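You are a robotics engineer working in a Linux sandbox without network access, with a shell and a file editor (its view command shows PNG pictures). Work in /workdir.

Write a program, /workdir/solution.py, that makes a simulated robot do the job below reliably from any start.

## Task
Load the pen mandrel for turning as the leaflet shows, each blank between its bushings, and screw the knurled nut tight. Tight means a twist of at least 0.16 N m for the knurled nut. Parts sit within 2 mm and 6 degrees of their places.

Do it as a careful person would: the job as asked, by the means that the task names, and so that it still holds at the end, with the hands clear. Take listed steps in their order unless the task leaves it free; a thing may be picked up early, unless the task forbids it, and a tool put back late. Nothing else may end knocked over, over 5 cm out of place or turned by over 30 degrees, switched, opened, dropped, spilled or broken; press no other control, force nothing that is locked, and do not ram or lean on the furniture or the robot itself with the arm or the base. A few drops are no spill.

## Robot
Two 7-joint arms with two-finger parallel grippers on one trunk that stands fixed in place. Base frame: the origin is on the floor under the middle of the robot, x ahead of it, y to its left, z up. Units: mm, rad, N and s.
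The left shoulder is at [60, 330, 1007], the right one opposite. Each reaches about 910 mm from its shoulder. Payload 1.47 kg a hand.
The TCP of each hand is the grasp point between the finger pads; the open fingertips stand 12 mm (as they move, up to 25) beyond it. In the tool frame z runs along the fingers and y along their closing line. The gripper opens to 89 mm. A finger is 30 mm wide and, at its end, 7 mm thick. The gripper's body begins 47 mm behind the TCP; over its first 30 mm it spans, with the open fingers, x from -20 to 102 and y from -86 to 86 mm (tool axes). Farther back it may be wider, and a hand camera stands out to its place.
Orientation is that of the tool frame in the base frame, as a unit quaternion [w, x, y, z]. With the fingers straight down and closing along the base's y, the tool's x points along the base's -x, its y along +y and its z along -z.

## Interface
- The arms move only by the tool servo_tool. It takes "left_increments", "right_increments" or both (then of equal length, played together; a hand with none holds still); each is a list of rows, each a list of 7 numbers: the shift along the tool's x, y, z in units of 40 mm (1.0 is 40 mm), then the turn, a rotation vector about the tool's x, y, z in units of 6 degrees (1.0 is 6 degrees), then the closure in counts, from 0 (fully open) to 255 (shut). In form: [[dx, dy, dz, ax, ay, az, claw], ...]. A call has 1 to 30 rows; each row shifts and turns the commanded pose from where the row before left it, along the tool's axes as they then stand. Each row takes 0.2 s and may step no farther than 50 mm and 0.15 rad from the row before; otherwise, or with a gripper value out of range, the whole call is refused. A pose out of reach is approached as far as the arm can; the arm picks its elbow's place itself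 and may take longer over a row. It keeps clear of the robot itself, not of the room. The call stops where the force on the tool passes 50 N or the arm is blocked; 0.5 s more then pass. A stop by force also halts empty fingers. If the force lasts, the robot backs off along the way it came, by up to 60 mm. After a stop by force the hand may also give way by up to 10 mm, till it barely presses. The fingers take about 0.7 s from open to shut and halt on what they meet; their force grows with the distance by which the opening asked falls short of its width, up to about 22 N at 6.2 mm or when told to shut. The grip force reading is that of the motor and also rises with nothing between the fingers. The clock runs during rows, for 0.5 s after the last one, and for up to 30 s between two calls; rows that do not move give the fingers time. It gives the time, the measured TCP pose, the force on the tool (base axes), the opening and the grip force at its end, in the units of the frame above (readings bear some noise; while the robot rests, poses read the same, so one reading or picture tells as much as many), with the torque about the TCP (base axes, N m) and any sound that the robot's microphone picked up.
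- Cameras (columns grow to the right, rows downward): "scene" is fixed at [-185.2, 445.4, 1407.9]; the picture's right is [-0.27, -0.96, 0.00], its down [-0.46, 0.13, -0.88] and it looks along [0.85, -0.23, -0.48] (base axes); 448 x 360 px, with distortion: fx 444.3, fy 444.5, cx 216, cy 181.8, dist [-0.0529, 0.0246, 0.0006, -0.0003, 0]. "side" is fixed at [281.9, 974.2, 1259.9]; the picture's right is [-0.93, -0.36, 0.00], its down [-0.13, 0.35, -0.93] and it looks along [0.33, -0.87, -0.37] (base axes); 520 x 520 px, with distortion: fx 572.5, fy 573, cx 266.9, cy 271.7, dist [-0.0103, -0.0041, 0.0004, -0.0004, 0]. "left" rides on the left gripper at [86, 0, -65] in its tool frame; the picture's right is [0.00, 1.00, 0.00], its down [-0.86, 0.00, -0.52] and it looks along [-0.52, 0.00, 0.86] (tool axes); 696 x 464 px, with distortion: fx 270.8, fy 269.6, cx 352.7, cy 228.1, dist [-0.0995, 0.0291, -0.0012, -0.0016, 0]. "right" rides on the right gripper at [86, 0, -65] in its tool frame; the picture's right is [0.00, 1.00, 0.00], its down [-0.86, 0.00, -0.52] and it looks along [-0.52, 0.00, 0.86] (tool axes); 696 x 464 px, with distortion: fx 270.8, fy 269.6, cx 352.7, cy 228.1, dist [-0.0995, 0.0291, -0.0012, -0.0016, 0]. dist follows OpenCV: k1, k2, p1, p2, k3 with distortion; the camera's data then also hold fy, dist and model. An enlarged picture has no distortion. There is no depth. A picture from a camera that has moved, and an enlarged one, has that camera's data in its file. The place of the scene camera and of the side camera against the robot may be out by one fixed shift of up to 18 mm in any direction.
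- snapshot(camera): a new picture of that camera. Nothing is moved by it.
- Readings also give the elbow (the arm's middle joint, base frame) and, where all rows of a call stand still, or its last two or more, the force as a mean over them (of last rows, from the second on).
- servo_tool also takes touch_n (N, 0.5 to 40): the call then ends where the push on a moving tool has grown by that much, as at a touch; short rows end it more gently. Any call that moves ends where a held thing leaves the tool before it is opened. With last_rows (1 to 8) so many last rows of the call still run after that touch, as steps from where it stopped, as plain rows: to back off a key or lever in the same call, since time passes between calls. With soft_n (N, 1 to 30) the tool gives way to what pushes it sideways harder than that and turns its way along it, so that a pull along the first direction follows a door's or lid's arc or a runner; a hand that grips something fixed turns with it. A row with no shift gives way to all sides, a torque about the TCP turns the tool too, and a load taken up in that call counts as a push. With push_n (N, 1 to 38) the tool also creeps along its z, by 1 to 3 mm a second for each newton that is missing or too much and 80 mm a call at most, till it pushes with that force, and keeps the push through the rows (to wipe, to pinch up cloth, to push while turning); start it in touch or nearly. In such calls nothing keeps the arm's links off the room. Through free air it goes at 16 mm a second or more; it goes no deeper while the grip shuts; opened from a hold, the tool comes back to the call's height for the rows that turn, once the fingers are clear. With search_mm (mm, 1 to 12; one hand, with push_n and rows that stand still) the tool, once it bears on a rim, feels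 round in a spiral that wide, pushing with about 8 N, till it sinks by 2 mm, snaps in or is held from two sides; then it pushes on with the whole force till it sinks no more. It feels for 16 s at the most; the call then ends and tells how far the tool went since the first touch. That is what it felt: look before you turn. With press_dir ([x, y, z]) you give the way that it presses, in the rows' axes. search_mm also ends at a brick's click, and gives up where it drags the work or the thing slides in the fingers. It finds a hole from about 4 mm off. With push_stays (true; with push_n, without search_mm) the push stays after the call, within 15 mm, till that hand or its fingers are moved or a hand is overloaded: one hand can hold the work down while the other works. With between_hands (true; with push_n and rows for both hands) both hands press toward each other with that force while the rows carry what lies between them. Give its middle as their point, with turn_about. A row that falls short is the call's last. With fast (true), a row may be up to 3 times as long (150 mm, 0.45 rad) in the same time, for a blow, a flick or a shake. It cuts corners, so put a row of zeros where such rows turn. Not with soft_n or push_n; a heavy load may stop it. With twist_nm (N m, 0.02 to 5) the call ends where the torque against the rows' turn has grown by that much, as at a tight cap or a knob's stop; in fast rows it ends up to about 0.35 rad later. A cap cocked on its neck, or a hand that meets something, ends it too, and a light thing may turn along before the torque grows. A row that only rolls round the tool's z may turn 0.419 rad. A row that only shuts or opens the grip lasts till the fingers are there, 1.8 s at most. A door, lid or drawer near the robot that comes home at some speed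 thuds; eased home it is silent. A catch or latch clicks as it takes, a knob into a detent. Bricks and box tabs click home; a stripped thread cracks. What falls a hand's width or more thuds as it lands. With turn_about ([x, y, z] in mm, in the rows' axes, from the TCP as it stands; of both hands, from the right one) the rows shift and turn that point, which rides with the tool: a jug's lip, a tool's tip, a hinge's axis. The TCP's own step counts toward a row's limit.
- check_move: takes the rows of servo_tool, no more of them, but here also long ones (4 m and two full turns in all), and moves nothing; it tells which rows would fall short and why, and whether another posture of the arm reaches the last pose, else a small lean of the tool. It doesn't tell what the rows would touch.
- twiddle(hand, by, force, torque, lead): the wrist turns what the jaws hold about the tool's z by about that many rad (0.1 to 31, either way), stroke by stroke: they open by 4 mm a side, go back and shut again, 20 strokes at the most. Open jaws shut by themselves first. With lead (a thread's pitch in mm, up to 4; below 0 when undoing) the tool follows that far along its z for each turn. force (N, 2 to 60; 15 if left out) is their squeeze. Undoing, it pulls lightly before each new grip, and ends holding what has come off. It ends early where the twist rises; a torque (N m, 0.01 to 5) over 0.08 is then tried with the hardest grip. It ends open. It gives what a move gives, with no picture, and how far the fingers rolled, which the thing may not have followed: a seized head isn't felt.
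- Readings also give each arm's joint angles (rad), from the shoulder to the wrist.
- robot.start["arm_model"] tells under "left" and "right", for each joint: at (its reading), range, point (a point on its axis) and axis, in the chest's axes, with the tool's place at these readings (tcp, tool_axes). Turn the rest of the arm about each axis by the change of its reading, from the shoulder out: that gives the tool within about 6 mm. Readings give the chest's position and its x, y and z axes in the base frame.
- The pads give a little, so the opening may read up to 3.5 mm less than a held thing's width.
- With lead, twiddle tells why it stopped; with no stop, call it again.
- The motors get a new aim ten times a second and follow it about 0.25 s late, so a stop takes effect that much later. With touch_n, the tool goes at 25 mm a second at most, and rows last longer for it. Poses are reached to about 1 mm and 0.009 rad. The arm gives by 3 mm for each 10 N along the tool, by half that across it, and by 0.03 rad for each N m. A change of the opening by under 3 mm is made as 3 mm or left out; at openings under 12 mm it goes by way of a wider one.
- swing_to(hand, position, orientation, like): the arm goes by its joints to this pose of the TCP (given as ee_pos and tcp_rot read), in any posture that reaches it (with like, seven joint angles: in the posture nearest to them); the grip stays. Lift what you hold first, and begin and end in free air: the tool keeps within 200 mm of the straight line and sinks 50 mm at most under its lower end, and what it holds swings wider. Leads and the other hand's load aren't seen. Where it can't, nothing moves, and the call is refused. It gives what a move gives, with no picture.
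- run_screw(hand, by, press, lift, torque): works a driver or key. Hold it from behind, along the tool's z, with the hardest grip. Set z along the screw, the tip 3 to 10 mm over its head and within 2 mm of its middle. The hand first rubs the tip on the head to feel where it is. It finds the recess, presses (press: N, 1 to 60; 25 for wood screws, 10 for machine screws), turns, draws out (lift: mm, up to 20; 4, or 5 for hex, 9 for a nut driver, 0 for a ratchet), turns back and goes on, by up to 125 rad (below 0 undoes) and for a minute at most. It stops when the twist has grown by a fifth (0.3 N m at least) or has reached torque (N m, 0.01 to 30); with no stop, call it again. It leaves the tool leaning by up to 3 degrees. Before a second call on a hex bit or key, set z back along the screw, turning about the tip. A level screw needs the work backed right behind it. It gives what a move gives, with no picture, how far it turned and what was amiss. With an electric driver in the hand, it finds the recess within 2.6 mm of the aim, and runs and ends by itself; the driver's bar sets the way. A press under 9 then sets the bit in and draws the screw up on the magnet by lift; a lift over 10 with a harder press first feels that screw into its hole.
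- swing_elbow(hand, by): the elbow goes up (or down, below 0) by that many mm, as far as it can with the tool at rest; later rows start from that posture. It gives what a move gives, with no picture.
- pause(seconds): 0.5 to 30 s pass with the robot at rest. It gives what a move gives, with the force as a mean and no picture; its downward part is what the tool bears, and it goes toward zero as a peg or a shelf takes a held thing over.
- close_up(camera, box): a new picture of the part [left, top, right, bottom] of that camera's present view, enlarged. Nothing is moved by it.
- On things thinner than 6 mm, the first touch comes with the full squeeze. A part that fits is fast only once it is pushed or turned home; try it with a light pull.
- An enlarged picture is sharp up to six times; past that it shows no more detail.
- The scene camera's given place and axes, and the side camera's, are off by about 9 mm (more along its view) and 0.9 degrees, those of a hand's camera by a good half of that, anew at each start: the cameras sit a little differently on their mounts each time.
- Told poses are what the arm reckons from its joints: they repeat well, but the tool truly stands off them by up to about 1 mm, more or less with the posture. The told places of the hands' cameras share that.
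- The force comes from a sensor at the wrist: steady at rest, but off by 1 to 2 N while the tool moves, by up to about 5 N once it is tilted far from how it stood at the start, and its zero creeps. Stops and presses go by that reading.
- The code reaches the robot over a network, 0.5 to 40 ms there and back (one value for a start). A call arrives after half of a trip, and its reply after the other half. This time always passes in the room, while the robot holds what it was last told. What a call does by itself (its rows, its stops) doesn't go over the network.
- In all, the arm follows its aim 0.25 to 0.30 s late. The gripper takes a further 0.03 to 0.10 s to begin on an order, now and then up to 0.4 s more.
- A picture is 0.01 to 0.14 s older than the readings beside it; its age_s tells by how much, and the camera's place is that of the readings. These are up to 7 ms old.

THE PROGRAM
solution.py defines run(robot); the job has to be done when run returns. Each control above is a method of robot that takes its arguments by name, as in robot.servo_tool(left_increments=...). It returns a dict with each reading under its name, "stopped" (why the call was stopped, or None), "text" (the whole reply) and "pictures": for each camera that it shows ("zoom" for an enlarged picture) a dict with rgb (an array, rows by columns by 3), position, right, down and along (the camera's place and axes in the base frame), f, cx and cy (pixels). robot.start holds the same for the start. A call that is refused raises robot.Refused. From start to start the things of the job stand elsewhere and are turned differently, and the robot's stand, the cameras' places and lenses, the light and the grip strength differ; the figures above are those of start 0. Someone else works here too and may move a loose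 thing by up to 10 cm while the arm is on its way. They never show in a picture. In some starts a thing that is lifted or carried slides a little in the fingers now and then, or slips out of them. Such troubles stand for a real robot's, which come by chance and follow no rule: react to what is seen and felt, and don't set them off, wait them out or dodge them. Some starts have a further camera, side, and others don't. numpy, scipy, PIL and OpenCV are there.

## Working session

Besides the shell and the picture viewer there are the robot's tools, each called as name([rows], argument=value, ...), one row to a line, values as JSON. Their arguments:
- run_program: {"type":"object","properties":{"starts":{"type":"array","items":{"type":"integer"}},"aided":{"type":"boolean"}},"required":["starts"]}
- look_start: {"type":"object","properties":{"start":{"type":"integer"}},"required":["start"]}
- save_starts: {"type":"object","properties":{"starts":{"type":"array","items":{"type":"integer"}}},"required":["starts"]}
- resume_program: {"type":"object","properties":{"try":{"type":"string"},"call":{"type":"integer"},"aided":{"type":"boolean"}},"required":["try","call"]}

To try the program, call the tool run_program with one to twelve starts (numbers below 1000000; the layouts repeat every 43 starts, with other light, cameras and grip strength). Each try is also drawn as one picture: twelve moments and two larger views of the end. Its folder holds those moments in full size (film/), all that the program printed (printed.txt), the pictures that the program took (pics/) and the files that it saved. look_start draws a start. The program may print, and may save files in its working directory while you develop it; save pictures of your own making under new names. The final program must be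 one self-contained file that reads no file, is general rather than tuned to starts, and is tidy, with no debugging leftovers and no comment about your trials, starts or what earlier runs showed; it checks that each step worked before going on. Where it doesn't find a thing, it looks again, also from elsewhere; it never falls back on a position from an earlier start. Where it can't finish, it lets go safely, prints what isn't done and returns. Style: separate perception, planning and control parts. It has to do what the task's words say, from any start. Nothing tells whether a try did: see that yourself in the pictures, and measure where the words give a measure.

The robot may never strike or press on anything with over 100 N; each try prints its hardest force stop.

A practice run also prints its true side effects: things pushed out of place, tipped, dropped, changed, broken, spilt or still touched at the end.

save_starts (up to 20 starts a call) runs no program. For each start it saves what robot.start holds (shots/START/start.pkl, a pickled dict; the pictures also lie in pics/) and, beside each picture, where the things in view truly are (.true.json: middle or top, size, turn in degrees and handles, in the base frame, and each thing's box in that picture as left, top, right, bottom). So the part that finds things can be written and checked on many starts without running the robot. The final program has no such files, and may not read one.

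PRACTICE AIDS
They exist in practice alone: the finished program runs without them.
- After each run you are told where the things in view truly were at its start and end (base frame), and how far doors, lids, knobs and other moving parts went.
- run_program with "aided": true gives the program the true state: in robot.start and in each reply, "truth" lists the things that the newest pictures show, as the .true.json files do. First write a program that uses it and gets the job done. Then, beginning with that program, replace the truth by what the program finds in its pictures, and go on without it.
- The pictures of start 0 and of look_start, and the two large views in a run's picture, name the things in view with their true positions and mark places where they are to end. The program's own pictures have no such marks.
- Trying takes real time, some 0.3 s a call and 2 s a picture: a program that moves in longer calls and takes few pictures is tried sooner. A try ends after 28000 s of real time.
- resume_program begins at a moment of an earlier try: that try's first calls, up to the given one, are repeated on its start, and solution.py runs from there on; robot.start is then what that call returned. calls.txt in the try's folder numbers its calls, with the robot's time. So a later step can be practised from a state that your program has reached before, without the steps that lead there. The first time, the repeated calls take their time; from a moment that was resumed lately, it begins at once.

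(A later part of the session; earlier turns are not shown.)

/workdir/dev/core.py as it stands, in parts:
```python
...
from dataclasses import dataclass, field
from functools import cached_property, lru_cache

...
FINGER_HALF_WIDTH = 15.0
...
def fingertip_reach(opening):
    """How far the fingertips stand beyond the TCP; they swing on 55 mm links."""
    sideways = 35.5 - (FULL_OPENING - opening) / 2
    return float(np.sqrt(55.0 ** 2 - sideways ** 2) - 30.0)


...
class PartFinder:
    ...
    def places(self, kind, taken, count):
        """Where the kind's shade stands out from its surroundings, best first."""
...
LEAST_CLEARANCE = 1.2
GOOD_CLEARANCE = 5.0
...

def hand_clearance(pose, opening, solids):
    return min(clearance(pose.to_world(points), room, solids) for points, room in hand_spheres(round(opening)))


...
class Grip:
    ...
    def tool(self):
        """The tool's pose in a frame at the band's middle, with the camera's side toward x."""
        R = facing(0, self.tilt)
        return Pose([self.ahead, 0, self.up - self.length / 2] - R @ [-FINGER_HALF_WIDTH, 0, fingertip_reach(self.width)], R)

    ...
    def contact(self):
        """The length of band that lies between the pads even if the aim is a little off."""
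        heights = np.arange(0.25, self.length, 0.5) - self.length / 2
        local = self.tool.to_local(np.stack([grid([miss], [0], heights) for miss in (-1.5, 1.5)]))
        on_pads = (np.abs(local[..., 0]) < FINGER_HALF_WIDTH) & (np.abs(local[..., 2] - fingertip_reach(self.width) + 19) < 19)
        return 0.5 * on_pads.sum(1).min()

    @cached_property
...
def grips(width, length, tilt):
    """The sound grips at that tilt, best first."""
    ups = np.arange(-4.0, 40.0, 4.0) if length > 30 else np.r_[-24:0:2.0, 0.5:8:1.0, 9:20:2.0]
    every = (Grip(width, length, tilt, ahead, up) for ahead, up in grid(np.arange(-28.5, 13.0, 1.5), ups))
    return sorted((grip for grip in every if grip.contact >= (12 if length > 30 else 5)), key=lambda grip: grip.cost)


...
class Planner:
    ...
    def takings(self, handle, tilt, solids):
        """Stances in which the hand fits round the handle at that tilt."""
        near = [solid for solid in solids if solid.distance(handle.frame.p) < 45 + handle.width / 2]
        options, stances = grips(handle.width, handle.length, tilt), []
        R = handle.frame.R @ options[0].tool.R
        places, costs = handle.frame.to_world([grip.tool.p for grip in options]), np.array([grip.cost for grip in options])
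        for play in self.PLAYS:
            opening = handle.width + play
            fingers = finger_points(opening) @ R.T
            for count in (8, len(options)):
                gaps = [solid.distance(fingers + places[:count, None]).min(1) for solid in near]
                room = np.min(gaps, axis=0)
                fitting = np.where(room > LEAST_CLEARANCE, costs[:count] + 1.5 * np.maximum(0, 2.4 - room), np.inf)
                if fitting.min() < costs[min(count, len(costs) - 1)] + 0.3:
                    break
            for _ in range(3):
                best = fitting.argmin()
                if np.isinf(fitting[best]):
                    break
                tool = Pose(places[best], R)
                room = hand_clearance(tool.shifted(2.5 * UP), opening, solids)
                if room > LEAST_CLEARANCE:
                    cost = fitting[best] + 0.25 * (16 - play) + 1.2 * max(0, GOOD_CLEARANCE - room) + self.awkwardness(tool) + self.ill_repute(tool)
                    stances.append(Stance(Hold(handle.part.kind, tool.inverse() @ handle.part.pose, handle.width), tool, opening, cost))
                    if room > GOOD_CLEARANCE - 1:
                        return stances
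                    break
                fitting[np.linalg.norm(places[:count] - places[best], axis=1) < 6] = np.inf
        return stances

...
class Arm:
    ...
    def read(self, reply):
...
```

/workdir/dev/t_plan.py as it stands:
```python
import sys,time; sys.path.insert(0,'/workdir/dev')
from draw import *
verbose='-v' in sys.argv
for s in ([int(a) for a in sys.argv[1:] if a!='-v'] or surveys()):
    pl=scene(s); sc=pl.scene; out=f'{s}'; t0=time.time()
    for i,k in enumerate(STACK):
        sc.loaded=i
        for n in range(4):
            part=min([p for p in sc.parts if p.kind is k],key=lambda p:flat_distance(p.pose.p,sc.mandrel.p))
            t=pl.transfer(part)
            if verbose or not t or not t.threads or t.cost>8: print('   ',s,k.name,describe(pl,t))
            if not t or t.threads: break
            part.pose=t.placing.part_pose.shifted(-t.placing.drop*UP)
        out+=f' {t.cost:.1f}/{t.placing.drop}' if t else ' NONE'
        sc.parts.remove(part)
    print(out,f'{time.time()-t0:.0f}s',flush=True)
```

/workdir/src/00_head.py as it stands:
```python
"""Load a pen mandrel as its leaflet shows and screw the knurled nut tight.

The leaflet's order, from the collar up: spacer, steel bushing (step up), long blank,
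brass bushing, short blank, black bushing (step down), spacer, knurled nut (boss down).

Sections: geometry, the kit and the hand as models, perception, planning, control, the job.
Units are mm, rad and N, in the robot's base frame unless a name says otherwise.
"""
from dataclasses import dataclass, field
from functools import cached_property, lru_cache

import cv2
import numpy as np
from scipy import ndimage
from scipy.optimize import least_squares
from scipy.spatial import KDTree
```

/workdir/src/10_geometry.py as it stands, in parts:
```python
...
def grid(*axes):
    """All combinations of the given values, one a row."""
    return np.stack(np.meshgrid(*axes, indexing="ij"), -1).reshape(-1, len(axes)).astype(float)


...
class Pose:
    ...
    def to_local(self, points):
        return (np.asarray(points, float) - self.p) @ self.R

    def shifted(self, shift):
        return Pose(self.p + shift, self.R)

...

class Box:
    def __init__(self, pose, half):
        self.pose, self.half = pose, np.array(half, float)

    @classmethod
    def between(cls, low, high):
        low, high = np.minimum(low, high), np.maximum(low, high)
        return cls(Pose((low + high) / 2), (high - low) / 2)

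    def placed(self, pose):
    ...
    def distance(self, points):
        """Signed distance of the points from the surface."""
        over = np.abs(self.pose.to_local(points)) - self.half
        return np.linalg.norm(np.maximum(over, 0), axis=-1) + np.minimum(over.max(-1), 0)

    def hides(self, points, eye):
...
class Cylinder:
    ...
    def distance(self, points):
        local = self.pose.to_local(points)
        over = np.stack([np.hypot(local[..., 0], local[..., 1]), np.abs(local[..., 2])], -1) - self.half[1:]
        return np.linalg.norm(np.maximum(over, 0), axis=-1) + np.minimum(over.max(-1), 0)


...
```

```bash
cd /workdir && export OMP_NUM_THREADS=1 OPENBLAS_NUM_THREADS=1 && python -m cProfile -o /tmp/prof dev/t_plan.py 127 && python -c "
import pstats; pstats.Stats('/tmp/prof').sort_stats('cumtime').print_stats(28)" | cut -c1-150 | tail -34
```

```text
    127 spacer tilt 0 az -40 c 6.8 w 15+7 -> bench lean 0 tilt -0 az -10 c 0.1 drop 0
127 0.6/0 1.0/0 1.5/0 0.4/0 1.0/0 0.3/0 0.1/0 0.5/0 66s
   Ordered by: cumulative time
   List reduced from 2578 to 28 due to restriction <28>

   ncalls  tottime  percall  cumtime  percall filename:lineno(function)
    539/1    0.017    0.000   67.486   67.486 {built-in method builtins.exec}
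        1    0.001    0.001   67.486   67.486 dev/t_plan.py:1(<module>)
        9    0.001    0.000   66.199    7.355 /workdir/dev/core.py:1494(transfer)
       10    0.000    0.000   66.189    6.619 /workdir/dev/core.py:1496(plan)
       10    0.010    0.001   66.189    6.619 /workdir/dev/core.py:1415(best_pair)
      435    9.290    0.021   57.526    0.132 /workdir/dev/core.py:1380(takings)
        1    0.000    0.000   40.188   40.188 /workdir/dev/core.py:1504(<lambda>)
   133756    5.372    0.000   31.155    0.000 /workdir/dev/core.py:147(distance)
   566719   26.958    0.000   26.958    0.000 {method 'reduce' of 'numpy.ufunc' objects}
    82761    2.231    0.000   18.925    0.000 /workdir/dev/core.py:119(distance)
   230544    0.121    0.000   18.335    0.000 {method 'max' of 'numpy.ndarray' objects}
   248914    9.506    0.000    9.563    0.000 /workdir/dev/core.py:82(to_local)
     6848    0.180    0.000    4.914    0.001 /workdir/dev/core.py:1174(clearance)
     1588    0.007    0.000    4.854    0.003 /workdir/dev/core.py:1184(hand_clearance)
41456/29219    0.019    0.000    4.735    0.000 {built-in method builtins.min}
     7940    0.009    0.000    4.718    0.001 /workdir/dev/core.py:1185(<genexpr>)
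    16190    0.014    0.000    4.224    0.000 {built-in method builtins.sorted}
       52    0.001    0.000    4.220    0.081 /workdir/dev/core.py:1233(grips)
     9949    0.029    0.000    4.173    0.000 /workdir/dev/core.py:1238(<genexpr>)
    31976    0.421    0.000    4.022    0.000 /workdir/dev/core.py:1218(contact)
       27    0.004    0.000    3.503    0.130 /workdir/dev/core.py:1451(threading)
    64859    0.172    0.000    2.318    0.000 /workdir/dev/core.py:57(grid)
1923/1563    0.002    0.000    2.231    0.001 {built-in method builtins.all}
      284    0.008    0.000    2.187    0.008 /workdir/dev/core.py:1440(lowered)
```

```bash
cd /workdir && export OMP_NUM_THREADS=1 OPENBLAS_NUM_THREADS=1 && python - <<'EOF'
p='src/10_geometry.py'; s=open(p).read()
s=s.replace('''    def shifted(self, shift):''','''    def coordinates(self, points):
        """The points' local x, y and z, each as an array of its own."""
        flat = self.R.T @ np.reshape(points, (-1, 3)).T - (self.p @ self.R)[:, None]
        return flat.reshape(3, *np.shape(points)[:-1])

    def shifted(self, shift):''')
s=s.replace('''        over = np.abs(self.pose.to_local(points)) - self.half
        return np.linalg.norm(np.maximum(over, 0), axis=-1) + np.minimum(over.max(-1), 0)
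''','''        return beyond([np.abs(along) - half for along, half in zip(self.pose.coordinates(points), self.half)])
''')
s=s.replace('''        local = self.pose.to_local(points)
        over = np.stack([np.hypot(local[..., 0], local[..., 1]), np.abs(local[..., 2])], -1) - self.half[1:]
        return np.linalg.norm(np.maximum(over, 0), axis=-1) + np.minimum(over.max(-1), 0)
''','''        x, y, z = self.pose.coordinates(points)
        return beyond([np.sqrt(x * x + y * y) - self.half[0], np.abs(z) - self.half[2]])
''')
s=s.replace('''class Box:
''','''def beyond(overs):
    """The signed distance from a solid, given how far the points lie beyond its faces in each direction."""
    return np.sqrt(sum(np.maximum(over, 0) ** 2 for over in overs)) + np.minimum(reduce(np.maximum, overs), 0)


class Box:
''')
open(p,'w').write(s)
p='src/00_head.py'; s=open(p).read()
s=s.replace('cached_property, lru_cache','cached_property, lru_cache, reduce')
open(p,'w').write(s)

p='src/42_grips.py'; s=open(p).read()
s=s.replace('''def hand_clearance(''','''def room_at(places, points, solids):
    """The gap between the solids and the points, shifted to each of the places; zero where it is too small."""
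    room = np.full(len(places), 2 * GOOD_CLEARANCE)
    for some in (points[::11], points):
        for solid in solids:
            left = room > LEAST_CLEARANCE
            room[left] = np.minimum(room[left], solid.distance(some + places[left, None]).min(1))
    return np.where(room > LEAST_CLEARANCE, room, 0)


def hand_clearance(''')
s=s.replace('''        heights = np.arange(0.25, self.length, 0.5) - self.length / 2
        local = self.tool.to_local(np.stack([grid([miss], [0], heights) for miss in (-1.5, 1.5)]))
        on_pads = (np.abs(local[..., 0]) < FINGER_HALF_WIDTH) & (np.abs(local[..., 2] - fingertip_reach(self.width) + 19) < 19)
        return 0.5 * on_pads.sum(1).min()
''','''        ahead, up = np.array([[-1.5], [1.5]]) - self.ahead, np.arange(0.25, self.length, 0.5) - self.up
        across, behind = ahead * np.cos(self.tilt) + up * np.sin(self.tilt), up * np.cos(self.tilt) - ahead * np.sin(self.tilt)
        return 0.5 * ((0 < across) & (across < 2 * FINGER_HALF_WIDTH) & (0 < behind) & (behind < 38)).sum(1).min()
''')
open(p,'w').write(s)

p='src/44_planner.py'; s=open(p).read()
s=s.replace('''                gaps = [solid.distance(fingers + places[:count, None]).min(1) for solid in near]
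                room = np.min(gaps, axis=0)
                fitting = np.where(room > LEAST_CLEARANCE,''','''                room = room_at(places[:count], fingers, near)
                fitting = np.where(room > 0,''')
open(p,'w').write(s)
EOF
cp dev/core.py /tmp/core_old.py; dev/build.sh; python - <<'EOF'
import sys; sys.path[:0]=['/tmp','/workdir/dev']
import core, core_old, numpy as np
for w,l,t in ((15,14,.78),(22,58,1.2),(25.6,11,0),(16,12,2.0),(16,12,-.4)):
    a=core.grips(w,l,t); b=core_old.grips(w,l,t); print(len(a),len(b),a[0],b[0])
EOF
python -m cProfile -o /tmp/prof dev/t_plan.py 127 && python -c "
import pstats; pstats.Stats('/tmp/prof').sort_stats('cumtime').print_stats(22)" | cut -c1-150 | tail -24
```

```text
259 259 Grip(width=15, length=14, tilt=0.78, ahead=np.float64(0.0), up=np.float64(2.5)) Grip(width=15, length=14, tilt=0.78, ahead=np.float64(0.0), up=np.float64(2.5))
129 129 Grip(width=22, length=58, tilt=1.2, ahead=np.float64(0.0), up=np.float64(16.0)) Grip(width=22, length=58, tilt=1.2, ahead=np.float64(0.0), up=np.float64(16.0))
306 306 Grip(width=25.6, length=11, tilt=0, ahead=np.float64(-15.0), up=np.float64(2.5)) Grip(width=25.6, length=11, tilt=0, ahead=np.float64(-15.0), up=np.float64(2.5))
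82 82 Grip(width=16, length=12, tilt=2.0, ahead=np.float64(6.0), up=np.float64(2.5)) Grip(width=16, length=12, tilt=2.0, ahead=np.float64(6.0), up=np.float64(2.5))
341 341 Grip(width=16, length=12, tilt=-0.4, ahead=np.float64(-15.0), up=np.float64(2.5)) Grip(width=16, length=12, tilt=-0.4, ahead=np.float64(-15.0), up=np.float64(2.5))
    127 spacer tilt 0 az -40 c 6.8 w 15+7 -> bench lean 0 tilt -0 az -10 c 0.1 drop 0
127 0.6/0 1.0/0 1.5/0 0.4/0 1.0/0 0.3/0 0.1/0 0.5/0 9s
    539/1    0.008    0.000    9.380    9.380 {built-in method builtins.exec}
        1    0.002    0.002    9.380    9.380 dev/t_plan.py:1(<module>)
        9    0.000    0.000    8.785    0.976 /workdir/dev/core.py:1510(transfer)
       10    0.000    0.000    8.776    0.878 /workdir/dev/core.py:1512(plan)
       10    0.008    0.001    8.776    0.878 /workdir/dev/core.py:1431(best_pair)
     6848    0.158    0.000    4.344    0.001 /workdir/dev/core.py:1182(clearance)
     1588    0.004    0.000    4.231    0.003 /workdir/dev/core.py:1202(hand_clearance)
41534/29297    0.010    0.000    4.116    0.000 {built-in method builtins.min}
     7940    0.009    0.000    4.109    0.001 /workdir/dev/core.py:1203(<genexpr>)
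      435    0.111    0.000    3.621    0.008 /workdir/dev/core.py:1397(takings)
       27    0.003    0.000    3.315    0.123 /workdir/dev/core.py:1467(threading)
   141855    0.572    0.000    2.704    0.000 /workdir/dev/core.py:156(distance)
        1    0.000    0.000    2.354    2.354 /workdir/dev/core.py:1520(<lambda>)
    88142    0.466    0.000    2.243    0.000 /workdir/dev/core.py:129(distance)
   229997    0.705    0.000    2.196    0.000 /workdir/dev/core.py:112(beyond)
       72    0.004    0.000    2.168    0.030 /workdir/dev/core.py:1364(reach)
1923/1563    0.001    0.000    2.026    0.001 {built-in method builtins.all}
      284    0.005    0.000    1.979    0.007 /workdir/dev/core.py:1456(lowered)
     1242    0.001    0.000    1.928    0.002 /workdir/dev/core.py:1463(<genexpr>)
   229997    1.236    0.000    1.713    0.000 /workdir/dev/core.py:85(coordinates)
       29    0.000    0.000    1.488    0.051 /workdir/dev/core.py:1385(cheapest)
     2706    0.468    0.000    1.485    0.001 /workdir/dev/core.py:1192(room_at)
```

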